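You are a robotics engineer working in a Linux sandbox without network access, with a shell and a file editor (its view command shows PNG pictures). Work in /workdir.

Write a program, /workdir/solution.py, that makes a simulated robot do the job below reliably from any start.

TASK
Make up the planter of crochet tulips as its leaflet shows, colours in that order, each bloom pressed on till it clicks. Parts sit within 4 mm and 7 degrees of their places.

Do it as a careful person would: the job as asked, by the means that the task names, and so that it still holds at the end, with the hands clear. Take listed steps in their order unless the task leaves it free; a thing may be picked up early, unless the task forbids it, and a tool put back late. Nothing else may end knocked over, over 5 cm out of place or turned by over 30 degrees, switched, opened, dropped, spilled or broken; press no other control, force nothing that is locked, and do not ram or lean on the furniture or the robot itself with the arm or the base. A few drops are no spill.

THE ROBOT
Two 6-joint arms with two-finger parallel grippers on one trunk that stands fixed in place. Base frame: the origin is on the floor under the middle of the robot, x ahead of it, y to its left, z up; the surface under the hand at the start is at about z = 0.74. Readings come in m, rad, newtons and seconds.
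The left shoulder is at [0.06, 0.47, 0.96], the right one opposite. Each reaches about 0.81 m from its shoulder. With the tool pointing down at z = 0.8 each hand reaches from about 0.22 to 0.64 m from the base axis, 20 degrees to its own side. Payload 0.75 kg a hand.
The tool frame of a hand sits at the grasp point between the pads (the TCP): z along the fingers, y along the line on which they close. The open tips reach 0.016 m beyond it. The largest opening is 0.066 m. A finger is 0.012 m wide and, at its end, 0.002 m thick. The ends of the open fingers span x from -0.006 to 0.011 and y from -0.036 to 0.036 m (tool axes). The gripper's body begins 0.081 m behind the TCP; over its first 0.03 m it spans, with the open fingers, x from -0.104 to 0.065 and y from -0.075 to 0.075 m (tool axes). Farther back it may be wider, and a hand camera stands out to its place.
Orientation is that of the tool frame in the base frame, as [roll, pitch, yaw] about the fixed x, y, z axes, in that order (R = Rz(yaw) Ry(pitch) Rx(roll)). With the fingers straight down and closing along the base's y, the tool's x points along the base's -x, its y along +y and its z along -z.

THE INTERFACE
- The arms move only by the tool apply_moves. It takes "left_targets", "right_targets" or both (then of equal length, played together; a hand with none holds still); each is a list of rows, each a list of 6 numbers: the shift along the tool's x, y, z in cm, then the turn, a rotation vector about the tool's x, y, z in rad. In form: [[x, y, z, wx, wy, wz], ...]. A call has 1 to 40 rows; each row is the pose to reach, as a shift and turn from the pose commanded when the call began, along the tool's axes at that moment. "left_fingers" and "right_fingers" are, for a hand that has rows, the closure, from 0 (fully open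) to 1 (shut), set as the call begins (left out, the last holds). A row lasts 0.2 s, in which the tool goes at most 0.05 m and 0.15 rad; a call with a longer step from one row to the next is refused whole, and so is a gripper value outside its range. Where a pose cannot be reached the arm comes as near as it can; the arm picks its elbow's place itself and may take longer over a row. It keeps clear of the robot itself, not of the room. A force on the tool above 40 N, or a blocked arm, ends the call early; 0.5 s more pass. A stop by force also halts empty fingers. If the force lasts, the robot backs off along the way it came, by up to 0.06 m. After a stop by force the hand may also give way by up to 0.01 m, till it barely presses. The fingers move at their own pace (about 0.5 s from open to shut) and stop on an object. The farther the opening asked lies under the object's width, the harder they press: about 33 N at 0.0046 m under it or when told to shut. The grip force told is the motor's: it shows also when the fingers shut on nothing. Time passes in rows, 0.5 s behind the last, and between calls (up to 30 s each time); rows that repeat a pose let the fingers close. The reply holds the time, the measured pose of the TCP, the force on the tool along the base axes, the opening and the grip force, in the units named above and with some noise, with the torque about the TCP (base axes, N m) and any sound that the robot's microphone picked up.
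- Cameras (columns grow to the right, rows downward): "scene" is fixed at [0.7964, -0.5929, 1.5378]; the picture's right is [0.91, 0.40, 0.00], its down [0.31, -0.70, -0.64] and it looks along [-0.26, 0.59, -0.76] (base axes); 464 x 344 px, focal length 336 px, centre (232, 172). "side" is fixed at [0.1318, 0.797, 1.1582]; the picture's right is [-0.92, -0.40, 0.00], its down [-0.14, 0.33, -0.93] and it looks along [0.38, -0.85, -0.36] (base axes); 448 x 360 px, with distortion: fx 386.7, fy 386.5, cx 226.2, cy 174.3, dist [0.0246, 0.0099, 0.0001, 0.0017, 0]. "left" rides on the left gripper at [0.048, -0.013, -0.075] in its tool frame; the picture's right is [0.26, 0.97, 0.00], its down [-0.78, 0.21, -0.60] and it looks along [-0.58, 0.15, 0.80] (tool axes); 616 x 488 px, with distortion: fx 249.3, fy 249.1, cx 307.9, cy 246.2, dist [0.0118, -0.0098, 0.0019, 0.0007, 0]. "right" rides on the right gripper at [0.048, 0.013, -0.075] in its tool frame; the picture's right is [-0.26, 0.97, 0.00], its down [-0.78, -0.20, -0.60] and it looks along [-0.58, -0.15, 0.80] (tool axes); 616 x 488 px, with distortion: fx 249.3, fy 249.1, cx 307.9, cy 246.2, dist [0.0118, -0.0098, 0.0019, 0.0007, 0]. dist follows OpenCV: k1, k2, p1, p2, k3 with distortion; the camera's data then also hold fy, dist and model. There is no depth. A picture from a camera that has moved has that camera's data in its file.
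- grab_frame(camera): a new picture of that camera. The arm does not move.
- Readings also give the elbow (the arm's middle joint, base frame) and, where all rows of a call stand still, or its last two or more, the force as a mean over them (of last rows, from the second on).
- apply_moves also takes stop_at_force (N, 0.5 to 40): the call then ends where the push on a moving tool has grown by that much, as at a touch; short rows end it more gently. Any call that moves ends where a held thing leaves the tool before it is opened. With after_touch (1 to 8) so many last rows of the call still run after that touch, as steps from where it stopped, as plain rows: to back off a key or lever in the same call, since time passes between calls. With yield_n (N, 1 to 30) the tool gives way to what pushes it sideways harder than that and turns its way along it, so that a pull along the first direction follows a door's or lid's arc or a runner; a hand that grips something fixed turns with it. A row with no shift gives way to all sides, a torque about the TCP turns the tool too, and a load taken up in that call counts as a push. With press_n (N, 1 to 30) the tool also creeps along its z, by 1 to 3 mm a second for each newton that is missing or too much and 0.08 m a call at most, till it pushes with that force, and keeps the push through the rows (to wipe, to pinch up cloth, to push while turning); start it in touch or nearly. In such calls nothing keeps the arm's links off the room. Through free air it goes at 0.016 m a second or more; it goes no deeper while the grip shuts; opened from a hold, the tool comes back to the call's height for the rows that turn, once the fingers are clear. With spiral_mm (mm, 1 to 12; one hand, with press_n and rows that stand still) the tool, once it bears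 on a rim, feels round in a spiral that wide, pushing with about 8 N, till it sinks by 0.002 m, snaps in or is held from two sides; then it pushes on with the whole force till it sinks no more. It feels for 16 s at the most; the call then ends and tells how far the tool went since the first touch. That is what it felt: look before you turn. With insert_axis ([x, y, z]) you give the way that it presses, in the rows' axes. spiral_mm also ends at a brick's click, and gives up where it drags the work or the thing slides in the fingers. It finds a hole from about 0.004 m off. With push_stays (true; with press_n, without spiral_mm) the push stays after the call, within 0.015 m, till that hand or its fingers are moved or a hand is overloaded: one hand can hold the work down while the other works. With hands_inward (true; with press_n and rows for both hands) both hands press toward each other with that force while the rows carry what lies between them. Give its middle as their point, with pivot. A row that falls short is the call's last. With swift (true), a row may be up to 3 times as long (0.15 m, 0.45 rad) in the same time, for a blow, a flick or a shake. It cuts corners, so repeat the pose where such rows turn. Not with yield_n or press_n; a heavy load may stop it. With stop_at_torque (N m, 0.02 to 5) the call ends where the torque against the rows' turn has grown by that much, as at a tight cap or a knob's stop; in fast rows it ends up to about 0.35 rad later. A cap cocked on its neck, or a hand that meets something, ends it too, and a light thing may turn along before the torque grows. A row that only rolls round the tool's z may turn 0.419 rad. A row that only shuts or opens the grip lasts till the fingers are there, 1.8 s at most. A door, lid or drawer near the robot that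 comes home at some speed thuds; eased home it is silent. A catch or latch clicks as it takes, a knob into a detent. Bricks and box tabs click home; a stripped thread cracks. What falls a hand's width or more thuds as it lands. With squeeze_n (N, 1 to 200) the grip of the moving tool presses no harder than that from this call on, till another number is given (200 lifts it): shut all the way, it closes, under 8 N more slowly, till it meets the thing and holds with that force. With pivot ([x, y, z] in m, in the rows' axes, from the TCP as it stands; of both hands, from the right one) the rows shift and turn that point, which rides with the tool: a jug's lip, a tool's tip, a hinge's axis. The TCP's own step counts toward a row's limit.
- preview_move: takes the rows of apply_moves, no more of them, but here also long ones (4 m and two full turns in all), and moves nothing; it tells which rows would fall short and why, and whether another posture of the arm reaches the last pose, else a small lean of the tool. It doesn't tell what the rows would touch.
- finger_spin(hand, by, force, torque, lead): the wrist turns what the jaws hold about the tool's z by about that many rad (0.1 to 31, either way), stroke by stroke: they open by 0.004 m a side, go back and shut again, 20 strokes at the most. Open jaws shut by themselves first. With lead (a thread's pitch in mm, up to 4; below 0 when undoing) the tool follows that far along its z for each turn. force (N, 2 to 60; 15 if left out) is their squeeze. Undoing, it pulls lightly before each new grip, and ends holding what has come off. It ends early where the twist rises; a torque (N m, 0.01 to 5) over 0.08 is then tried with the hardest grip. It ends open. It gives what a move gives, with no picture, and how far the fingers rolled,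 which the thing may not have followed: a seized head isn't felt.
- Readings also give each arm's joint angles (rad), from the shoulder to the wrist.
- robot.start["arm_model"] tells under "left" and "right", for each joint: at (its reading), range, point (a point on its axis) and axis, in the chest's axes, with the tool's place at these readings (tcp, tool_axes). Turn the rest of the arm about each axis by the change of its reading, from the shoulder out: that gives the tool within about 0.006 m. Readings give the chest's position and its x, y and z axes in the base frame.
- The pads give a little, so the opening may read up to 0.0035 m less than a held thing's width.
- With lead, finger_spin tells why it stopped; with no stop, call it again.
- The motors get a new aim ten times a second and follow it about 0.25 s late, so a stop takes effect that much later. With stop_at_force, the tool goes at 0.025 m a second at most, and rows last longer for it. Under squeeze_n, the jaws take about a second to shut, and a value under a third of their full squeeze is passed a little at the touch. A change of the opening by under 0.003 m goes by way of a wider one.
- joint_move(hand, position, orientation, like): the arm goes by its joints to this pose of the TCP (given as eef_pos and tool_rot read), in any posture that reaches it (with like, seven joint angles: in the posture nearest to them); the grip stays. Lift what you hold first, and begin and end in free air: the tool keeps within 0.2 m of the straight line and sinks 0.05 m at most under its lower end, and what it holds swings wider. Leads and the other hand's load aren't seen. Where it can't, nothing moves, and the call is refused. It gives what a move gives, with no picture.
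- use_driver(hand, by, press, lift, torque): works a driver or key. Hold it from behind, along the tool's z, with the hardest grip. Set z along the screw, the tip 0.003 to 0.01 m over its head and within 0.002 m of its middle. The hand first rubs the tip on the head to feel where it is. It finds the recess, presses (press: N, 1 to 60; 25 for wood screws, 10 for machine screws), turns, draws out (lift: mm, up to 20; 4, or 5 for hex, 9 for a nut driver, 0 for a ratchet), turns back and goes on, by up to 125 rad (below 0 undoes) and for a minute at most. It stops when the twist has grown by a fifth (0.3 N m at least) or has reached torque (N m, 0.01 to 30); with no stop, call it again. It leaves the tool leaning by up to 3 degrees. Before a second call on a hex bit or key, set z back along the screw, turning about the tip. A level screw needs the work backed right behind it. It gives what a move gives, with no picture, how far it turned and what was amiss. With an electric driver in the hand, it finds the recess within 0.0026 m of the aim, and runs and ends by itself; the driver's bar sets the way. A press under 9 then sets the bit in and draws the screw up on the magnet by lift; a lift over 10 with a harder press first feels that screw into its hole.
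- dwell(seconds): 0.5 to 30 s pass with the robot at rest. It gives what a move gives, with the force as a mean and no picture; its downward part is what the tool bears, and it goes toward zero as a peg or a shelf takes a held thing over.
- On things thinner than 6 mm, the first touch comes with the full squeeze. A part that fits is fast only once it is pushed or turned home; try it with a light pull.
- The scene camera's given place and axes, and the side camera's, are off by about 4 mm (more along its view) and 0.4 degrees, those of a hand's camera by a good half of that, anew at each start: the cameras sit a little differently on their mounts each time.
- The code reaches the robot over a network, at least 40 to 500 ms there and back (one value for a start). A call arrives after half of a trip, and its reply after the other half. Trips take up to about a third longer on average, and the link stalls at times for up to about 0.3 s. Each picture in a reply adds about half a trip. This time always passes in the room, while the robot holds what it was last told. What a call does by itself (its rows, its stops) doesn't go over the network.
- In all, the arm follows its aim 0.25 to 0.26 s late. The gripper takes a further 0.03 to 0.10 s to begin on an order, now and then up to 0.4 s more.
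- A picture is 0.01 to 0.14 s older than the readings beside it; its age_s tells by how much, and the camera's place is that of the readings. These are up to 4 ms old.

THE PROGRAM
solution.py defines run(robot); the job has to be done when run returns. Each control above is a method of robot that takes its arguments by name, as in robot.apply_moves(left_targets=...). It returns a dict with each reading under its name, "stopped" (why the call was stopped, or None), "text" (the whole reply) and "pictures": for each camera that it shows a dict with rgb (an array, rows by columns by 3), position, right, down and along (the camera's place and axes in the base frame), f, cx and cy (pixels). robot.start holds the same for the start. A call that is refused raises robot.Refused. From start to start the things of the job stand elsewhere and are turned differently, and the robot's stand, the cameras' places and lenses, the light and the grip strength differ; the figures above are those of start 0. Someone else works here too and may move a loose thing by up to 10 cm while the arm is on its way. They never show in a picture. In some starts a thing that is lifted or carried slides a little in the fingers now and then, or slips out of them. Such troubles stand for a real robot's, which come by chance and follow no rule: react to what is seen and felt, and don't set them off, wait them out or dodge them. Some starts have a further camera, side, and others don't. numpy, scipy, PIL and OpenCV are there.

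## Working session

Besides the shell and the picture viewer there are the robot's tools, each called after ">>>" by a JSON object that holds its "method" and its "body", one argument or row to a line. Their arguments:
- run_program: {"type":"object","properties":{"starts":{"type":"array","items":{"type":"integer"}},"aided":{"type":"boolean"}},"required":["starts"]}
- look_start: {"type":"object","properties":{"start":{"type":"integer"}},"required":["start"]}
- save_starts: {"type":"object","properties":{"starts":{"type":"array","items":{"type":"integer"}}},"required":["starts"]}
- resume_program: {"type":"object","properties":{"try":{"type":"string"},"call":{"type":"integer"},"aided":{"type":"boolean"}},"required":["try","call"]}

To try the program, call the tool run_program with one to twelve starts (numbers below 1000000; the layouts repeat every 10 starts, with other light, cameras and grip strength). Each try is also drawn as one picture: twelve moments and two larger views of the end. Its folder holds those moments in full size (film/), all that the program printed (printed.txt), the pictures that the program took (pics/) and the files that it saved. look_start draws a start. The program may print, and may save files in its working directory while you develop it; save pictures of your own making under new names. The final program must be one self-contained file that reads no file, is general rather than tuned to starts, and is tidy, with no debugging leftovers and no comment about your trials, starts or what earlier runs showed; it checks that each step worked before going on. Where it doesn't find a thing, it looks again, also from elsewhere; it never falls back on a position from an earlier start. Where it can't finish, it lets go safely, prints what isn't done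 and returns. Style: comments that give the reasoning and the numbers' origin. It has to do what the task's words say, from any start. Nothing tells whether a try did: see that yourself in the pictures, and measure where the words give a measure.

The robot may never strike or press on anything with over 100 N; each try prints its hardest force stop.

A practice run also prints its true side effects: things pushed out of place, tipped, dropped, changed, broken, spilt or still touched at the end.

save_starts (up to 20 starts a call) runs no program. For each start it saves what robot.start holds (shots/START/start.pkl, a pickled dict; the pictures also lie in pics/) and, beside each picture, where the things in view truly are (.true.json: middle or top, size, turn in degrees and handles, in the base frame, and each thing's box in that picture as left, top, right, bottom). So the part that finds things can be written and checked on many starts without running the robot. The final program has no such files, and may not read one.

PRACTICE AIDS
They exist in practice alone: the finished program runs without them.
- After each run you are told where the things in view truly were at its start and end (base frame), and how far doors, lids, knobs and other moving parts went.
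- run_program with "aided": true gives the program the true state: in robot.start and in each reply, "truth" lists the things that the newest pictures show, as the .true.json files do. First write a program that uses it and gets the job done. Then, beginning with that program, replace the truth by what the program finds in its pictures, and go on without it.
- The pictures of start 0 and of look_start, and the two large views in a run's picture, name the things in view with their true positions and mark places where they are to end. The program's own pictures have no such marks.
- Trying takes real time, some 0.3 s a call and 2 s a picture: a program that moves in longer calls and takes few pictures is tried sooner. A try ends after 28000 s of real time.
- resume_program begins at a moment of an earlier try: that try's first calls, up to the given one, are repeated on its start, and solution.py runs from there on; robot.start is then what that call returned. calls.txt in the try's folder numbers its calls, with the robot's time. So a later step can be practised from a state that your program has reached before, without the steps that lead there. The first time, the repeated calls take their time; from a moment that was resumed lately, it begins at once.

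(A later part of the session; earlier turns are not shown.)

```bash
cd /workdir && cat src/10_kinematics.py src/30_arm.py
```

```text
import itertools
from dataclasses import dataclass, field
from functools import cached_property, lru_cache

import cv2
import numpy as np
from scipy import ndimage, sparse
from scipy.optimize import least_squares, linear_sum_assignment
from scipy.spatial import ConvexHull, cKDTree
from scipy.spatial.transform import Rotation

# ----------------------------------------------------------------------------
# Geometry helpers. Lengths are in m and angles in rad, in the base frame.
# ----------------------------------------------------------------------------

MM = 1e-3
DEG = np.pi / 180
UP = np.array([0.0, 0.0, 1.0])
TABLE_Z = 0.74


def unit(v):
    v = np.asarray(v, float)
    return v / np.maximum(np.linalg.norm(v, axis=-1, keepdims=True), 1e-12)


def length(v):
    return np.linalg.norm(v, axis=-1)


def wrap(angle, period=2 * np.pi):
    return (angle + period / 2) % period - period / 2


def turn(rotvec):
    return Rotation.from_rotvec(rotvec).as_matrix()


def rotvec_of(R):
    return Rotation.from_matrix(R).as_rotvec()


def about(axis, angle):
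    """Rotations about the x, y or z axis (0, 1, 2), for any array of angles."""
    c, s = np.cos(angle), np.sin(angle)
    i, j = (axis + 1) % 3, (axis + 2) % 3
    R = np.zeros(np.shape(angle) + (3, 3))
    R[..., axis, axis] = 1
    R[..., i, i], R[..., j, j], R[..., j, i], R[..., i, j] = c, c, s, -s
    return R


def apply(R, v):
    return np.einsum("...ij,...j->...i", R, v)


def transposed(R):
    return np.swapaxes(R, -1, -2)


def cross_matrix(v):
    return np.cross(np.eye(3), v[..., None, :])


def swing(a, b):
    """The smallest rotation that takes direction a to direction b."""
    axis = np.cross(a, b)
    if length(axis) < 1e-9:
        axis = np.cross(a, [1.0, 0.1, 0.0])
    return turn(unit(axis) * angle_between(a, b))


def leaning(heading, tilt):
    """Tool axes: fingers down, then leant forward by tilt toward heading.

    The fingers close along a level line and the camera is on the underside,
    from where it sees the foot of a held part and what lies below it.
    """
    heading, tilt = np.broadcast_arrays(heading, tilt)
    return about(2, heading) @ about(1, np.pi - tilt)


@dataclass
class Pose:
    """Place and axes of a frame (or of an array of frames)."""
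    p: np.ndarray
    R: np.ndarray

    def __matmul__(self, other):
        return Pose(self.p + apply(self.R, other.p), self.R @ other.R)

    def __getitem__(self, index):
        return Pose(self.p[index], self.R[index])

    def inverse(self):
        return Pose(-apply(transposed(self.R), self.p), transposed(self.R))

    def place(self, points):
        """Points given in this frame, in the outer frame."""
        return np.asarray(points) @ transposed(self.R) + self.p[..., None, :] \
            if np.ndim(points) > 1 else apply(self.R, np.asarray(points, float)) + self.p

    def local(self, points):
        return (np.asarray(points) - self.p) @ self.R

    def shifted(self, shift):
        p = self.p + shift
        return Pose(p, np.broadcast_to(self.R, p.shape + (3,)))

    def nudged(self, step):
        """Shifted by step[:3] and turned about its own origin by step[3:]."""
        return Pose(self.p + step[:3], turn(step[3:]) @ self.R)

    def toward(self, goal, share):
        share = np.asarray(share, float)[..., None]
        return Pose(self.p + share * (goal.p - self.p),
                    turn(share * rotvec_of(goal.R @ self.R.T)) @ self.R)


def standing(x, y, yaw=0.0, z=TABLE_Z):
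    x, y, yaw, z = np.broadcast_arrays(x, y, yaw, z)
    return Pose(np.stack([x, y, z], -1).astype(float), about(2, yaw))


def stacked(poses, axis=0):
    return Pose(np.stack([pose.p for pose in poses], axis), np.stack([pose.R for pose in poses], axis))


def yaw_of(pose):
    return np.arctan2(pose.R[..., 1, 0], pose.R[..., 0, 0])


def angle_between(a, b):
    return np.arctan2(length(np.cross(a, b)), (a * b).sum(-1))


# ----------------------------------------------------------------------------
# The arm's kinematics, and how its readings differ from the truth
# ----------------------------------------------------------------------------

JOINTS = [0, 1, 3, 4, 5, 6]  # the third of the seven readings is a dummy

# What is unknown about an arm at each start, with its likely size. The task
# gives 2 to 6 degrees for the hand (mostly in the wrist's three joints) and a
# good half of 4 mm and 0.4 degrees for the camera's seat.
OFFSETS, FLEX, BASE_SHIFT, BASE_TILT = slice(0, 6), slice(6, 9), slice(9, 12), slice(12, 14)
CAMERA_SHIFT, CAMERA_TURN = slice(14, 17), slice(17, 20)
ERROR_SIZES = np.r_[np.array([1.5, 1, 1.5, 4, 4, 4]) * DEG, [0.1 * DEG, 0.15 * DEG, 0.3 * DEG],
                    [4 * MM] * 3, [0.2 * DEG] * 2, [3 * MM] * 3, [0.25 * DEG] * 3]


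class Chain:
    """Six joints: swivel, shoulder, elbow, forearm twist, wrist bend, roll.

    All functions take arrays of postures or poses. "Read" angles are what the
    motors report; "true" angles have the calibrated errors added.
    """

    def __init__(self, start, side):
        model = start["arm_model"][side]
        point, axis = (np.array(model[key], float)[JOINTS] for key in ("point", "axis"))
        tcp, at = np.array(model["tcp"]), np.array(model["at"])[JOINTS]
        # The left arm mirrors the right: its axial joints count the other way.
        forward = [UP, axis[1], axis[2], point[4] - point[2], axis[4], tcp - point[4]]
        self.sign = np.sign((axis * forward).sum(1))
        self.limits = np.sort(np.array(model["range"])[JOINTS] * self.sign[:, None], axis=1)
        self.shoulder = point[1] + np.round(start["chest position"], 3)
        self.upper, self.fore = length(point[2] - point[1]), length(point[4] - point[2])
        self.hand = length(tcp - point[4])
        # The upper arm is cranked: it leans by this much at a reading of zero.
        upper = about(2, -self.sign[0] * at[0]) @ (point[2] - point[1])
        self.crank = np.arctan2(upper[0], upper[2]) - at[1]
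        self.errors = np.zeros(len(ERROR_SIZES))
        self.anchor = Pose(np.zeros(3), np.eye(3))  # puts the table level at TABLE_Z
        picture = start["pictures"][side]
        axes = np.array([picture["right"], picture["down"], picture["along"]]).T
        camera = Pose(np.array(picture["position"]), Rotation.from_matrix(axes).as_matrix())
        self.nominal_mount = tool_reading(start, side).inverse() @ camera

    def links(self, q):
        """Elbow, wrist, tool pose and joint axes of the faultless arm."""
        q = np.asarray(q, float)
        swivel = about(2, q[..., 0])
        upper = swivel @ about(1, q[..., 1] + self.crank)
        fore = swivel @ about(1, q[..., 1] + q[..., 2])
        twisted = fore @ about(2, q[..., 3])
        R = twisted @ about(1, q[..., 4]) @ about(2, q[..., 5])
        elbow = self.shoulder + self.upper * upper[..., 2]
        wrist = elbow + self.fore * fore[..., 2]
        axes = np.stack([swivel[..., 2], swivel[..., 1], swivel[..., 1],
                         fore[..., 2], twisted[..., 1], R[..., 2]], axis=-2)
        return elbow, wrist, Pose(wrist + self.hand * R[..., 2], R), axes

    def nominal(self, q):
        return self.links(q)[2]

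    def jacobian(self, q):
        elbow, wrist, tool, axes = self.links(q)
        pivots = np.array([self.shoulder, self.shoulder, elbow, wrist, wrist, wrist])
        return np.c_[np.cross(axes, tool.p - pivots), axes].T

    def weight_torque(self, q):
        """Gravity's torque on each joint (N m), for three links of about 0.8 kg each."""
        elbow, wrist, tool, axes = self.links(q)
        upper, fore, hand = elbow - self.shoulder, wrist - elbow, 0.4 * (tool.p - wrist)
        levers = np.stack([2.5 * upper + 1.5 * fore + hand] * 2 + [1.5 * fore + hand] + [hand] * 3, axis=-2)
        return 7.8 * (axes[..., 1] * levers[..., 0] - axes[..., 0] * levers[..., 1])

    def _misreading(self, q, errors):
        flex = np.zeros(6)
        flex[[1, 2, 4]] = errors[FLEX]
        return errors[OFFSETS] + flex * self.weight_torque(q)

    def _base(self, errors):
        R = turn(np.r_[errors[BASE_TILT], 0])
        return self.anchor @ Pose(self.shoulder + errors[BASE_SHIFT] - R @ self.shoulder, R)

    def mount(self, errors=None):
        """The hand camera's pose in the tool frame."""
        errors = self.errors if errors is None else errors
        return self.nominal_mount.nudged(np.r_[errors[CAMERA_SHIFT], errors[CAMERA_TURN]])

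    def tool(self, q, errors=None):
        """Where the tool truly is at these read angles."""
        errors = self.errors if errors is None else errors
        return self._base(errors) @ self.nominal(q + self._misreading(q, errors))

    def camera(self, q, errors=None):
        return self.tool(q, errors) @ self.mount(errors)

    def solve(self, pose):
        """Read angles that truly put the tool at pose."""
        true = self.solve_nominal(self._base(self.errors).inverse() @ pose)
        return true - self._misreading(true - self.errors[OFFSETS], self.errors)

    def solve_nominal(self, pose):
        """The faultless arm's posture for a pose: elbow up, wrist bend positive."""
        wrist = pose.p - self.hand * pose.R[..., 2] - self.shoulder
        swivel = np.arctan2(wrist[..., 1], wrist[..., 0])
        a, b, c = self.upper, self.fore, length(wrist)
        bend = np.arccos(np.clip((c * c - a * a - b * b) / (2 * a * b), -1, 1))
        lean = (np.arctan2(length(wrist[..., :2]), wrist[..., 2])
                - np.arctan2(b * np.sin(bend), a + b * np.cos(bend)))
        W = transposed(about(2, swivel) @ about(1, lean + bend)) @ pose.R
        return np.stack([swivel, lean - self.crank, bend + self.crank,
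                         np.arctan2(W[..., 1, 2], W[..., 0, 2]),
                         np.arccos(np.clip(W[..., 2, 2], -1, 1)),
                         np.arctan2(W[..., 2, 1], -W[..., 2, 0])], axis=-1)

    def _leeway(self, q):
        """How far (rad) a posture is from the joint stops, a straight elbow and a straight wrist."""
        least = np.minimum(q, q + self.errors[OFFSETS])
        stops = np.minimum(q - self.limits[:, 0], self.limits[:, 1] - q).min(-1)
        return np.stack([stops, least[..., 2] - self.crank, least[..., 4]], axis=-1)

    def possible(self, q):
        return (self._leeway(q) > [0.02, 0.25, 0.1]).all(-1)

    def strain(self, q):
        """0 for an easy posture, 1 at the edge of those to plan with, inf beyond it.

        Near a straight elbow friction reads as a large force and stops the arm;
        near a straight wrist the forearm and the hand spin against each other.
        """
        edge, easy = np.array([0.12, 0.45, 0.25]), np.array([0.45, 1.0, 0.6])
        short = np.maximum(easy - self._leeway(q), 0) / (easy - edge)
        return np.where(short.max(-1) > 1, np.inf, (short ** 2).sum(-1))

    def read(self, reply, side):
        """Joint angles from a reply: the TCP is told more finely than they are."""
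        coarse = self.sign * np.array(reply[side + "_joint angles"])[JOINTS]
        told, model = tool_reading(reply, side), self.nominal(coarse)
        miss = np.r_[told.p - model.p, rotvec_of(told.R @ model.R.T)]
        weight = 1 / np.array([0.1 * MM] * 3 + [0.6e-3] * 3)
        rows = np.vstack([self.jacobian(coarse) * weight[:, None], np.eye(6) / 0.7e-3])
        return coarse + np.linalg.lstsq(rows, np.r_[miss * weight, np.zeros(6)], rcond=None)[0]


def tool_reading(reply, side):
    return Pose(np.array(reply[side + "_eef_pos"], float),
                Rotation.from_euler("xyz", reply[side + "_tool_rot"]).as_matrix())




# ----------------------------------------------------------------------------
# Moving a soft, sticky arm precisely
# ----------------------------------------------------------------------------

class Trouble(Exception):
    """A step that did not work; the caller may look again and retry."""


FULL_OPENING = 66 * MM

# A joint rests below its aim by SAG for each N m of weight on it, and friction
# holds it back by STICK plus STICK_BY_LOAD for each N m. It yields by GIVE for
# each N m of a push. All are in rad, measured as aim minus reading.
SAG = np.array([0, 3.0, 2.9, 16, 12, 0]) * 1e-3
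STICK = np.array([4.0, 3.5, 3.0, 2, 2, 4]) * 1e-3
STICK_BY_LOAD = np.array([0, 1.3, 1.2, 0, 0, 0]) * 1e-3
GIVE = np.array([3.0, 4.0, 3.7, 16, 11, 40]) * 1e-3


class Arm:
    """One arm, steered through the aims of its joints so as to allow for their lag."""

    def __init__(self, link, side):
        self.link, self.side = link, side
        self.chain = Chain(link.robot.start, side)
        self.update(link.robot.start)
        self.trim = np.zeros((2, 6))  # learnt lag beyond the model, going down and going up
        self.lose_aim()
        # Parked, the hand hangs in front of its shoulder, 0.3 m above the table.
        self.parked = self.chain.solve(Pose(self.chain.shoulder + [0.24, 0, 0.09], leaning(0, 0.1)))
        self.held = None  # the part in the fingers
        self.grip = None  # its pose in the tool frame
        self.hold = None  # and how it was taken

    def update(self, reply):
        self.q = self.chain.read(reply, self.side)
        self.opening = reply[self.side + "_gripper_width"]

    @property
    def tool(self):
        return self.chain.tool(self.q)

    @property
    def other(self):
        return next(arm for arm in self.link.arms.values() if arm is not self)

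    @property
    def load(self):
        """Points of the held part in the tool frame, or None."""
        skin = self.held and self.held.kind.shape.skin
        return self.held and self.grip.place(skin[::1 + len(skin) // 600])

    def learn_camera(self, views):
        """Find the fingers in this camera's pictures; they are its grey card."""
        brightest = np.max([view.rgb.max(2) for view in views], axis=0)
        always_dark = (brightest < 0.45 * np.percentile(brightest, 75)).astype(np.uint8)
        core = cv2.erode(always_dark, np.ones((9, 9))) > 0
        self.grey = np.mean([view.rgb[core].mean(0) for view in views], axis=0)
        self.finger_pixels = cv2.dilate(always_dark, np.ones((13, 13))) > 0

    def aims(self, q, way=0):
        """The aims that bring the joints to q, going up (way 1), down (-1) or resting (0)."""
        load = self.chain.weight_torque(q)
        trim = (self.trim[0] * (1 - way) + self.trim[1] * (1 + way)) / 2
        return q - SAG * load + way * (STICK + STICK_BY_LOAD * np.abs(load)) + trim

    def lose_aim(self):
        """Rows count from the commanded pose, which after a stop can only be guessed."""
        self.aim, self.aim_known = self.aims(self.q), False

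    def regain_aim(self):
        """joint_move takes an absolute pose, so it makes the commanded pose known again."""
        aim = self.aims(self.q)
        pose = self.chain.nominal(aim)
        try:
            reply = self.link.call("joint_move", hand=self.side, position=pose.p.tolist(),
                                   orientation=Rotation.from_matrix(pose.R).as_euler("xyz").tolist(),
                                   like=np.insert(aim * self.chain.sign, 2, 0.0).tolist())
        except self.link.robot.Refused:
            return
        self.aim, self.aim_known = aim, not reply["stopped"]

    def _rows(self, poses, **options):
        """Command poses of the faultless arm's tool, 40 at the most."""
        rows = self.chain.nominal(self.aim).inverse() @ poses
        reply = self.link.call("apply_moves", **options, **{
            self.side + "_targets": np.c_[rows.p * 100, rotvec_of(rows.R).round(9)].tolist()})
        self.aim = self.chain.solve_nominal(poses[-1])
        if reply["stopped"]:
            self.lose_aim()
        self.check_grip()
        if reply["stopped"]:
            raise Trouble(f"the {self.side} arm was stopped: {reply['stopped']}")

    def check_grip(self):
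        if self.held and self.opening < self.hold.width / 2:
            part = self.release()
            part.lost = True
            raise Trouble(f"the {part.kind.name} slipped out of the fingers")

    def release(self):
        """Note that the held part is held no longer."""
        part, self.held = self.held, None
        part.pose = self.tool @ self.grip
        return part

    def send(self, aims):
        lead_in = int(np.abs(aims[0] - self.aim).max() / 0.03)
        aims = np.vstack([np.linspace(self.aim, aims[0], lead_in + 2)[1:-1], aims])
        for first in range(0, len(aims), 40):
            self._rows(self.chain.nominal(aims[first:first + 40]))

    def _paced(self, path, stride):
        """The path cut into rows within their limits, with a gentle start and end."""
        pose = self.chain.nominal(path)
        effort = np.max([length(np.diff(pose.p, axis=0)) / stride,
                         length(rotvec_of(pose.R[1:] @ transposed(pose.R[:-1]))) / 0.11,
                         np.abs(np.diff(path, axis=0)).max(1) / 0.15], axis=0)
        done = np.r_[0, np.cumsum(effort + 1e-9)]
        rows = np.arange(np.ceil(done[-1]) + 1) + 0.5
        share = np.cumsum(np.minimum(1, np.minimum(rows, rows[::-1])))
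        marks = np.r_[0, share / share[-1]] * done[-1]
        return np.stack([np.interp(marks, done, joint) for joint in path.T], axis=1)

    def follow(self, path, stride=0.03, relax=True, learn=True):
        """Go through these postures, by stride a row.

        A joint that is held by friction slowly creeps on to its aim, so at the
        end the aims are relaxed to the middle of the friction band.
        """
        path = self._paced(np.vstack([self.q, path]), stride)
        way = np.clip(np.diff(path, axis=0) / 0.05e-3, -1, 1)
        aims = self.aims(path[1:], way)
        self.send(np.vstack([aims, aims[-1], aims[-1]] + [self.aims(path[-1])] * relax))
        miss = path[-1] - self.q
        if np.abs(miss).max() > 0.08:  # far more than friction and load explain
            self.lose_aim()
            raise Trouble(f"the {self.side} arm did not arrive")
        if learn:
            lesson = np.clip(miss, -0.01, 0.01) * (np.abs(way[-1]) == 1)
            self.trim += lesson * (0.3 + 0.15 * np.outer([-1, 1], way[-1]))
            self.trim = np.clip(self.trim, -0.03, 0.03)

    def straight(self, goal, stride=0.01, **options):
        path = self.chain.solve(self.tool.toward(goal, np.linspace(0, 1, 16)[1:]))
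        if not self.chain.possible(path).all() or np.abs(np.diff(path, axis=0)).max() > 0.5:
            raise Trouble(f"the {self.side} arm can't go straight there")
        self.follow(path, stride, **options)

    def slide(self, shift, stride=0.003):
        """Shift the aim without any turn, which would add a jitter of some mrad."""
        rows = int(np.clip(np.ceil(length(shift) / stride), 2, 39))
        share = np.r_[np.arange(1, rows + 1), rows] / rows
        self._rows(self.chain.nominal(self.aim).shifted(share[:, None] * shift))

    def _speeds(self, point):
        """How a point that rides with the tool moves with each joint."""
        J = self.chain.jacobian(self.q + self.chain.errors[OFFSETS])
        return J[:3] - cross_matrix(self.tool.R @ point) @ J[3:]

    def settle(self, goal, point, tolerance, tries=5):
        """Nudge the arm till a point that rides with the tool is at goal.

        Each joint is taken as a hinge with play: it stays put till its aim has
        left the friction band. The band is taken narrow so as to fall short.
        """
        for _ in range(tries):
            wanted, shift = goal - self.tool.place(point), np.zeros(3)
            if length(wanted) < tolerance:
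                break
            low = np.minimum(self.aims(self.q, -0.8), self.aim)
            high = np.maximum(self.aims(self.q, 0.8), self.aim)
            by_shift, speeds = np.linalg.inv(self.chain.jacobian(self.aim))[:, :3], self._speeds(point)
            for _ in range(60):
                aim = self.aim + by_shift @ shift
                shift += 0.6 * (wanted - speeds @ (aim - np.clip(aim, low, high)))
            self.slide(shift)
        return length(goal - self.tool.place(point))

    def come_down_to(self, pose, points, tolerance):
        """Arrive at pose from above with these points of the tool on their plumb lines.

        Each arrival scatters by about 1 mm, but the readings show by how much,
        and from there a short way straight down drifts by only a third of that.
        So the hand bobs up and comes down again till an arrival is good.
        """
        bias = np.zeros(3)
        for attempt in range(14):
            bob = pose.shifted(bias + np.outer([8, 4, 0], UP) * MM)
            self.follow(self.chain.solve(bob), stride=0.004, relax=False, learn=attempt % 4 == 0)
            miss = pose.place(points) - self.tool.place(points)
            if length(miss[:, :2]).max() < tolerance * (1 + attempt / 10) and abs(miss[:, 2].mean()) < 1.5 * MM:
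                return
            bias += 0.5 * miss.mean(0) * (attempt % 4 > 0)

    def lower(self, point, bottom, force, step, done=lambda: False):
        """Take a point of the tool straight down to bottom, pushing with force at the most.

        Aiming deeper would make a blocked tool skid sideways, as the joints give
        unequally. So the way that is owed is turned into a force, and each joint
        is given its own share of that force.
        """
        start, lag = self.tool, self.aim - self.aims(self.q)
        top = start.place(point)
        wanted, drift = top[2], np.zeros(3)
        while not done():
            at, speeds = self.tool.place(point), self._speeds(point)
            owed = max(at[2] - wanted, 0)
            push = owed / (speeds[2] ** 2 @ GIVE)
            if push > force or at[2] < bottom[2] - 2 * MM:
                break
            advance = np.clip(at[2] - bottom[2], 3 * MM, step)
            wanted -= advance
            drift[:2] += 0.5 * np.clip(bottom - at, -2 * MM, 2 * MM)[:2]
            drift = np.clip(drift, -4 * MM, 4 * MM)
            q = self.chain.solve(start.shifted(drift + UP * (wanted + owed - top[2])))
            aim = self.aims(q) + lag - GIVE * speeds[2] * push
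            self.send(np.array([(self.aim + aim) / 2, aim, aim]))
        self.send(np.array([self.aims(self.q)] * 2))

    def fingers(self, opening, squeeze=200):
        closure = float(np.clip(1 - opening / FULL_OPENING, 0, 1))
        self._rows(self.chain.nominal(self.aim[None]), squeeze_n=squeeze, **{self.side + "_fingers": closure})

    def look(self):
        picture = self.link.call("grab_frame", camera=self.side)["pictures"][self.side]
        for arm in (self, self.other):
            arm.check_grip()
        return View(picture, self, self.other)

    def looking(self, eye, at, lift=20 * DEG):
        """Tool poses from which the camera at eye sees at, lift off the fingers' direction.

        The open fingers hide the sides of the picture from about 22 degrees on.
        """
        gaze = unit(at - eye)
        R = leaning(np.arctan2(gaze[..., 1], gaze[..., 0]), np.arccos(-gaze[..., 2]) - lift)
        return Pose(eye - apply(R, self.chain.mount().p), R)


class Link:
    """The robot's two arms, kept up to date by every reply."""

    def __init__(self, robot):
        self.robot = robot
        self.snaps = 0  # how many clicks the microphone has heard
        self.arms = {side: Arm(self, side) for side in ("left", "right")}

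    def call(self, name, **arguments):
        reply = getattr(self.robot, name)(**arguments)
        self.snaps += sum("snap" in line or "click" in line
                          for line in reply["text"].splitlines() if line.startswith("heard"))
        for arm in self.arms.values():
            if arm.side + "_eef_pos" in reply:
                arm.update(reply)
        return reply
```

```bash
cd /workdir && cat src/42_kinds.py src/50_planning.py
```

```text
# ----------------------------------------------------------------------------
# The kinds of parts: how they may lie, be held and be fitted
# ----------------------------------------------------------------------------

PINCH = np.array([2, 0, 7]) * MM  # the middle of the fingers' pads, in the tool frame
UPRIGHT = standing(0, 0, z=0)


@dataclass
class Hold:
    tool: Pose  # in the part's frame
    width: float  # what the opening reads
    dislike: float = 0.0
    fits: bool = True  # false if it serves only to move the part about on the table

    @property
    def tilt(self):
        return round(np.arccos(-self.tool.R[2, 2]) / DEG)

    def opening(self, spare):
        return min(self.width + spare, FULL_OPENING)


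def pinch(point_mm, width_mm, tilt, heading=0, bank=0, **options):
    """The hold at a point of a part, with the tool leaning so (degrees) and banked about the part's x."""
    R = about(0, bank * DEG) @ leaning(heading * DEG, tilt * DEG)
    return Hold(Pose(np.multiply(point_mm, MM) - R @ PINCH, R), width_mm * MM, **options)


def lying(shape, middle_mm, down=(1, 0, 0)):
    """The pose in which a shape lies on the face that is met going down from its centre of mass."""
    faces = ConvexHull(shape.corners).equations
    closing = np.maximum(faces[:, :3] @ down, 1e-9)
    face = faces[np.argmin(-(faces @ [0, 0, middle_mm * MM, 1]) / closing)]
    return Pose(-face[3] * UP, swing(face[:3], -UP))


@dataclass(eq=False)
class Kind:
    name: str
    shape: Solid
    turns: int  # in how many turns about its z it looks the same (24 stands for round)
    rests: list  # its poses on the table, the usual one first
    holds: list = ()
    seat: float = 0.0  # height of its foot over the origin of what takes it
    depth: float = 0.0  # how far it slides from the first touch to the seat
    force: float = 0.0  # the push (N) that seats it
    tips: np.ndarray = field(default_factory=lambda: np.zeros((1, 3)))  # the points that must hit the opening
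    aim: float = 0.5 * MM  # and how well: a third of their play
    lift: float = 30 * MM  # how far it is lifted straight up when it is picked
    approach: tuple = (50 * MM, 10 * MM)  # the open hand comes from so far above and behind

    @property
    def round(self):
        return self.turns > 2

    def turned(self, pose):
        """All poses in which the part looks as it does in pose; for a lying one, the first has y level."""
        up = pose.R[..., 2, :]
        first = np.arctan2(up[..., 1], up[..., 0]) * self.round * (np.abs(up[..., 2]) < 0.9)
        angles = first[..., None] + 2 * np.pi * np.arange(self.turns) / self.turns
        return Pose(pose.p[..., None, :], pose.R[..., None, :, :]) @ standing(0, 0, angles, 0)

    def like(self, pose, model):
        """The pose that looks like pose and is nearest to model."""
        if self.round:
            return Pose(pose.p, swing(model.R[:, 2], pose.R[:, 2]) @ model.R)
        poses = self.turned(pose)
        return poses[np.argmax(poses.R[:, :, 0] @ model.R[:, 0])]


# Seats and depths: the planter's floor is 8 mm thick and its rim 46 mm high; the
# pad's holes are 36.5 mm deep; a stem is 135 mm long, the last 12 mm being its pin.
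# The pad is pinched by its top 13 mm, which stay above the rim. The fingers must
# lean by 40 degrees or more to keep the hand off a stem that rises above them.
# Tilts of 90 degrees and more serve for a part that has fallen over.
PLANTER_KIND = Kind("planter", PLANTER, 2, [UPRIGHT],
                    [pinch((along, wall, 38), 7.8, tilt, heading, dislike=(along / 45) ** 2)
                     for along in range(-100, 101, 20) for wall in (-34.6, 34.6)
                     for tilt in (15, 32, 44) for heading in (0, 180)], lift=0)
RACK_KIND = Kind("rack", RACK, 2, [UPRIGHT])
PAD_KIND = Kind("pad", PAD, 2, [UPRIGHT],
                [pinch((along, 0, height), 57.8, tilt, dislike=(along / 50) ** 2) for along in range(20, -81, -20)
                 for height, tilt in ((49.5, 10), (50.5, 25), (51, 36), (51, 45))],
                seat=8 * MM, depth=38 * MM, force=6, tips=np.array([(-140, 0, 0), (140, 0, 0)]) * MM, aim=0.9 * MM)
STEM_KIND = Kind("stem", STEM, 24, [UPRIGHT.shifted(6 * MM * UP), lying(STEM, 60)],
                 [pinch((0, 0, height), 5.6, tilt, dislike=(height - 54) / 50)
                  for height in (54, 70) for tilt in (38, 45, 53, 62)],
                 seat=16 * MM, depth=36.5 * MM, force=5, lift=45 * MM, approach=(10 * MM, 45 * MM))
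# A leaf pair's sleeve can be pinched only with the blades between the jaws. One that
# faces the wrong way for that is first moved by a blade, which slopes by 22 degrees.
LEAVES_KIND = Kind("leaf pair", LEAVES, 2, [UPRIGHT, lying(LEAVES, 24)],
                   [pinch((0, 0, 17), 17.5, tilt, 90) for tilt in (10, 25, 36, 40, 45, 52)]
                   + [pinch((0, 17.5, 46), 2.5, tilt, heading, -22, dislike=0.5, fits=False)
                      for tilt in (45, 55, 65, 90) for heading in (0, 180)],
                   seat=36.5 * MM, depth=98.5 * MM, force=4, aim=0.8 * MM, approach=(50 * MM, 25 * MM))
TOADSTOOL_KIND = Kind("toadstool", TOADSTOOL, 24, [UPRIGHT, lying(TOADSTOOL, 40), lying(TOADSTOOL, 40, UP)],
                      [pinch((0, 0, 44), 32.5, tilt, dislike=abs(tilt - 45) / 100)
                       for tilt in (10, 25, 35, 45, 55, 65, 90, 130)],
                      seat=32.5 * MM, depth=20 * MM, force=5)
BLOOM_KINDS = {colour: Kind(colour + " bloom", shape, 24, [UPRIGHT, lying(shape, 20), lying(shape, 20, UP)],
                            [pinch((0, 0, 24), 33, tilt, dislike=abs(tilt - 35) / 100)
                             for tilt in (10, 25, 35, 45, 52, 58, 90, 135)],
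                            seat=123 * MM, depth=12 * MM, force=14, aim=0.7 * MM)
               for colour, shape in BLOOMS.items()}


@dataclass(eq=False)
class Part:
    kind: Kind
    pose: Pose = None  # where it was last seen
    lost: bool = True
    fitted: bool = False

    @property
    def skin(self):
        return self.pose.place(self.kind.shape.skin)


@dataclass(eq=False)
class Slot:
    """A place in the finished planter: on the part in the slot below, shifted by offset."""
    kind: Kind
    below: object = None
    offset: tuple = (0, 0)
    part: Part = None

    def over(self, pose):
        return pose @ standing(*self.offset, z=self.kind.seat)

    @property
    def pose(self):
        return self.over(self.below.part.pose)

    def planned(self, site):
        """Its pose with the planter at site."""
        return self.over(self.below.planned(site)) if self.below else site


# ----------------------------------------------------------------------------
# Planning: room for the hand, routes, holds and places to watch from
# ----------------------------------------------------------------------------

LEAST_ROOM, GOOD_ROOM = 1.5 * MM, 12 * MM  # at a slow, measured pose
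TRAVEL_ROOM = 20 * MM  # on the move, where the arm trails and cuts corners
TRAVEL_HEIGHT = 85 * MM  # over the tallest loose part, which someone may have moved
LINK_RADIUS = 40 * MM
BETWEEN_ARMS = 15 * MM  # extra, since the robot's own guard bends the moves before they touch


class NoWay(Trouble):
    """The arm has not moved, as it found no free way."""


def link_axes(arm, q):
    """Points along the upper arm and the forearm."""
    elbow, wrist = arm.chain.links(q)[:2]
    share = np.linspace(0, 1, 9)[:, None]
    return np.concatenate([elbow[..., None, :] + share * (end - elbow)[..., None, :]
                           for end in (arm.chain.shoulder, wrist)], axis=-2)


def hand_corners(opening):
    finger = FINGER.corners + [0, opening / 2, 0]
    return np.vstack([finger, finger * [1, -1, 1], HAND_BODY.corners])


def height(tools, opening, load=None):
    """The gap between hand and table in each pose; load holds points of a held part, in the tool frame."""
    points = np.vstack([hand_corners(opening)] + [load] * (load is not None))
    return (tools.R[..., 2, :] @ points.T).min(-1) + tools.p[..., 2] - TABLE_Z


def tightness(room):
    """What speaks against a pose with so little room."""
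    return np.where(room < LEAST_ROOM, np.inf, 3 * np.maximum(1 - room / GOOD_ROOM, 0) ** 2)


def arm_skin(arm, q, opening):
    """Points on the surface of an arm and its hand."""
    finger = FINGER.skin[::3] + [0, opening / 2, 0]
    hand = np.vstack([finger, finger * [1, -1, 1], HAND_BODY.skin[::12]])
    ball = LINK_RADIUS * unit([way for way in itertools.product((-1, 0, 1), repeat=3) if any(way)])
    return np.vstack([arm.chain.tool(q).place(hand), (link_axes(arm, q)[:, None] + ball).reshape(-1, 3)])


class Space:
    """The things that one arm has to keep clear of: the table, points on things and on the other arm."""

    def __init__(self, arm, things, other_arm=np.zeros((0, 3))):
        self.arm = arm
        self.tree = cKDTree(np.vstack([things, other_arm]))
        self.points = np.ascontiguousarray(self.tree.data.T, np.float32)
        self.extra = np.r_[np.zeros(len(things)), np.full(len(other_arm), BETWEEN_ARMS)]

    def room(self, q, opening, load=None, enough=TRAVEL_ROOM):
        """The smallest gap to anything in each posture, up to enough."""
        tools, corners = self.arm.chain.tool(q), hand_corners(opening)
        room = np.minimum(height(tools, opening, load), self._gaps(link_axes(self.arm, q), LINK_RADIUS, enough))
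        if load is not None:
            room = np.minimum(room, self._gaps(tools.place(load), 2 * MM, enough))
        low, high = corners.min(0) - enough - BETWEEN_ARMS, corners.max(0) + enough + BETWEEN_ARMS
        for k in np.flatnonzero(room > 0):
            x, y, z = np.float32(tools.R[k].T) @ self.points - np.float32(tools.p[k] @ tools.R[k])[:, None]
            y = np.abs(y)
            near = np.flatnonzero((x > low[0]) & (x < high[0]) & (y < high[1]) & (z > low[2]) & (z < high[2]))
            local = np.c_[x[near], y[near], z[near]]
            gaps = np.minimum(HAND_BODY.gap(local), FINGER.gap(local - [0, opening / 2, 0]))
            room[k] = (gaps - self.extra[near]).min(initial=room[k])
        return room

    def _gaps(self, centres, radius, enough):
        gaps, nearest = self.tree.query(centres, distance_upper_bound=enough + BETWEEN_ARMS + radius)
        return (gaps - radius - np.r_[self.extra, 0][nearest]).min(-1, initial=enough)

    def route(self, start, goal, opening, load=None):
        """Postures from start to goal: the shortest free way over a few points between them.

        The ends may be tight and low; the room and the height asked for grow with the distance from them.
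        """
        chain, ends = self.arm.chain, np.array([start, goal])
        tools, end_room = chain.tool(ends), self.room(ends, opening, load)
        end_height = height(tools, opening, load)
        vias = [chain.solve(tools.shifted(UP * up * MM - tools.R[..., 2] * back * MM))
                for up, back in ((0, 50), (0, 100), (50, 0), (50, 50), (100, 0), (60, 120), (170, 60))]
        random = np.random.default_rng(0)
        mixes = random.dirichlet([1] * 3, 30) @ np.vstack([vias[-1], self.arm.parked]) + random.normal(0, 0.15, (30, 6))
        nodes = np.vstack(vias + [self.arm.parked, mixes])
        nodes = np.vstack([ends, nodes[chain.possible(nodes)]])
        sweep = length((nodes[:, None] - nodes) * [0.5, 0.5, 0.4, 0.15, 0.2, 0.1])  # about what the hand moves
        cost, free = sweep + 0.03, set()

        def leg(i, j):
            return np.linspace(nodes[i], nodes[j], int(sweep[i, j] / (12 * MM)) + 3)

        def blocked(i, j):
            q = leg(i, j)
            way = chain.tool(q).p[:, None] - tools.p
            need = np.minimum((end_room - 2 * MM + 0.25 * np.maximum(length(way) - 60 * MM, 0)).min(1), TRAVEL_ROOM)
            high = np.minimum((end_height - 10 * MM + 0.5 * length(way[..., :2])).min(1), TRAVEL_HEIGHT)
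            return (height(chain.tool(q), opening, load) < high).any() or (self.room(q, opening, load) < need).any()

        while True:
            before = sparse.csgraph.dijkstra(cost, indices=0, return_predecessors=True)[1]
            if before[1] < 0:
                raise NoWay(f"there is no free way for the {self.arm.side} arm")
            way = [1]
            while way[0]:
                way.insert(0, before[way[0]])
            for i, j in zip(way, way[1:]):
                if (i, j) not in free and blocked(i, j):
                    cost[i, j] = cost[j, i] = np.inf
                    break
                free.add((i, j))
            else:
                return np.vstack([leg(i, j)[1:] for i, j in zip(way, way[1:])])


SETTING_RISE = 30 * MM  # a part is set down on the table from so high
WIDE, LOOSE = 16 * MM, 8 * MM  # the spare opening with which the hand comes to a part and leaves it
WITHDRAWAL = (12 * MM, 40 * MM)  # an opened hand leaves by so much up and back


def backed_off(tools, away):
    """Tool poses shifted up and back by away, but not toward either jaw."""
    across = tools.R[..., 1]
    return tools.shifted((UP - across * across[..., 2:]) * away[0] - tools.R[..., 2] * away[1])


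class Stop:
    """The ways in which an arm could take a part from some places, or leave it there.

    There is a way for each place, each turn in which the part looks the same and
    each hold. At first a way costs only the arm's strain and the nearness of the table;
    the room between other things, which is slow to work out, is added on demand.
    """

    def __init__(self, arm, kind, places, holds, rise=None):
        """Without rise the part is taken; else it is brought down from so high above."""
        self.arm, self.kind, self.holds, self.checked = arm, kind, holds, set()
        self.rise, self.away, self.spare = (kind.lift, kind.approach, WIDE) if rise is None else (rise, WITHDRAWAL, LOOSE)
        self.places = kind.turned(places)
        chain, tools = arm.chain, self.places[:, :, None] @ stacked([hold.tool for hold in holds])
        near = length(tools.p - chain.hand * tools.R[..., 2] - chain.shoulder) < chain.upper + chain.fore
        sensible = near & (tools.R[..., 2, 2] < -0.25) & (np.abs(tools.R[..., 2, 1]) < 0.45)  # from above, jaws fairly level
        q = self.postures(tools[sensible])
        # Where the wrist would spin on so short a way, it is nearly straight in between.
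        smooth = np.abs(q - q[:, :1]).max((1, 2), initial=0) < 1.2
        strain = chain.strain(q)
        self.strain, self.cost = np.full((2,) + sensible.shape, np.inf)
        self.strain[sensible] = np.where(smooth, (strain[:, 0] + strain.max(1)) / 2, np.inf)
        self.cost[sensible] = self.strain[sensible] + tightness(height(tools[sensible], holds[0].width + self.spare))

    def postures(self, tools):
        """At the part, on the open hand's way (two) and on the part's way straight up (three)."""
        poses = [backed_off(tools, np.multiply(self.away, share)) for share in (0, 0.35, 1)]
        poses += [tools.shifted(UP * self.rise * share) for share in (0.15, 0.5, 1)]
        return self.arm.chain.solve(stacked(poses, tools.p.ndim - 1))

    def check(self, space, way):
        hold = self.holds[way[2]]
        q = self.postures(self.places[way[:2]] @ hold.tool)
        room = space.room(q[:3], hold.opening(self.spare), enough=GOOD_ROOM).min()
        if room > LEAST_ROOM:
            room = min(room, space.room(q[3:], hold.width, enough=GOOD_ROOM).min())
        self.cost[way] = self.strain[way] + tightness(room)
        self.checked.add(way)


@dataclass
class Move:
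    """The first move of a plan: an arm takes a part at source and leaves it at target."""
    cost: float = np.inf  # of the whole plan
    arm: Arm = None
    hold: Hold = None
    source: Pose = None
    target: Pose = None
    last: bool = True


def first_move(spaces, starts, goals, goal_cost=0.0, puts=(), picks=(), stage_cost=0.0, direct=True):
    """The cheapest plan from starts to goals, with up to two rests on the table between.

    spaces, starts, goals, puts and picks have an entry for each arm; a grip is
    an arm together with a hold. Room is checked only along the best plan so far.
    """
    def costs(stops):
        return np.concatenate([stop.cost.min(1) for stop in stops], axis=1)  # by place and grip

    def way(stops, place, grip):
        side, hold = divmod(grip, len(dislike) // len(spaces))
        return side, stops[side], (place, stops[side].cost[place, :, hold].argmin(), hold)

    dislike = np.array([hold.dislike for stop in starts for hold in stop.holds])
    while True:
        start, goal = costs(starts)[0] + dislike, costs(goals) + np.reshape(goal_cost, (-1, 1))
        onward, resting = [goal.min(0)], []
        if puts:
            put, pick = costs(puts), costs(picks) + dislike
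            for _ in range(2):
                resting.append((pick + onward[-1]).min(1) + stage_cost)
                via = (put + resting[-1][:, None]).min(0)
                onward.append(np.minimum(onward[0], via))
            if not direct:
                onward[-1] = via
        grip = (start + onward[-1]).argmin()
        total, plan = start[grip] + onward[-1][grip], [way(starts, 0, grip)]
        if np.isinf(total):
            return Move()
        for left in reversed(range(len(resting))):
            if onward[left + 1][grip] != onward[0][grip]:
                place = (put[:, grip] + resting[left]).argmin()
                plan.append(way(puts, place, grip))
                grip = (pick[place] + onward[left]).argmin()
                plan.append(way(picks, place, grip))
        plan.append(way(goals, goal[:, grip].argmin(), grip))
        unchecked = [(side, stop, index) for side, stop, index in plan[:1] + plan[:0:-1] if index not in stop.checked]
        if not unchecked:
            (_, start, source), (_, end, target) = plan[:2]
            return Move(total, start.arm, start.holds[source[2]], start.places[source[:2]], end.places[target[:2]],
                        len(plan) == 2)
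        side, stop, index = unchecked[0]
        stop.check(spaces[side], index)


def lookouts(space, points, parts, eyes, nearest):
    """Postures from which an arm's camera sees these points, the best first.

    A good one is near, is not hidden by the parts or a hand, and looks across
    the lines of sight from the eyes that have looked already.
    """
    arm, middle = space.arm, points.mean(0)
    around, up, far, lift, pan = (grid.ravel() for grid in np.meshgrid(
        np.arange(0, 360, 15) * DEG, np.array([22, 33, 45, 60]) * DEG, nearest * 1.25 ** np.arange(5),
        np.array([2, 14]) * DEG, np.array([-25, 0, 25]) * DEG))
    eye = middle + far[:, None] * (about(2, around) @ about(1, -up))[..., 0]
    tools = arm.looking(eye, eye + apply(about(2, pan), middle - eye), lift)
    q = arm.chain.solve(tools)
    strain = arm.chain.strain(q)
    able = np.isfinite(strain)
    eye, tools, q, strain, around, far = (column[able] for column in (eye, tools, q, strain, around, far))
    seen = np.zeros(len(q))
    for point in points:
        rays = unit(eye - point)
        met = [hand_entry(arm.other.tool, arm.other.opening, point, rays),
               hand_entry(UPRIGHT, FULL_OPENING, arm.chain.mount().p, -apply(transposed(tools.R), rays), body=False)]
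        met += [part.kind.shape.entries(part.pose.local(point), rays @ part.pose.R).min(1)
                for part in parts if length(part.pose.p - point) < 0.25]
        # What stands close behind is in the way too if it is green, like most that is measured.
        behind = [part.kind.shape.entries(part.pose.local(point), -rays @ part.pose.R, 2 * MM).min(1)
                  for part in parts if part.kind in (STEM_KIND, LEAVES_KIND)]
        seen += np.isinf(np.min(met, axis=0)) * (1 - 0.7 * np.isfinite(np.min(behind + [far * np.inf], axis=0)))
    worth = (seen / len(points)) ** 2 / far / (1 + strain / 2)
    for k, earlier in enumerate(eyes):
        apart = around - np.arctan2(*(earlier - middle)[1::-1])
        worth *= 0.1 + (np.sin(apart) ** 2 if k == 0 else np.minimum(wrap(apart) ** 2, 0.3))
    for k in np.argsort(-worth):
        if worth[k] > 0 and space.room(q[k:k + 1], FULL_OPENING)[0] >= TRAVEL_ROOM:
            yield q[k]
```

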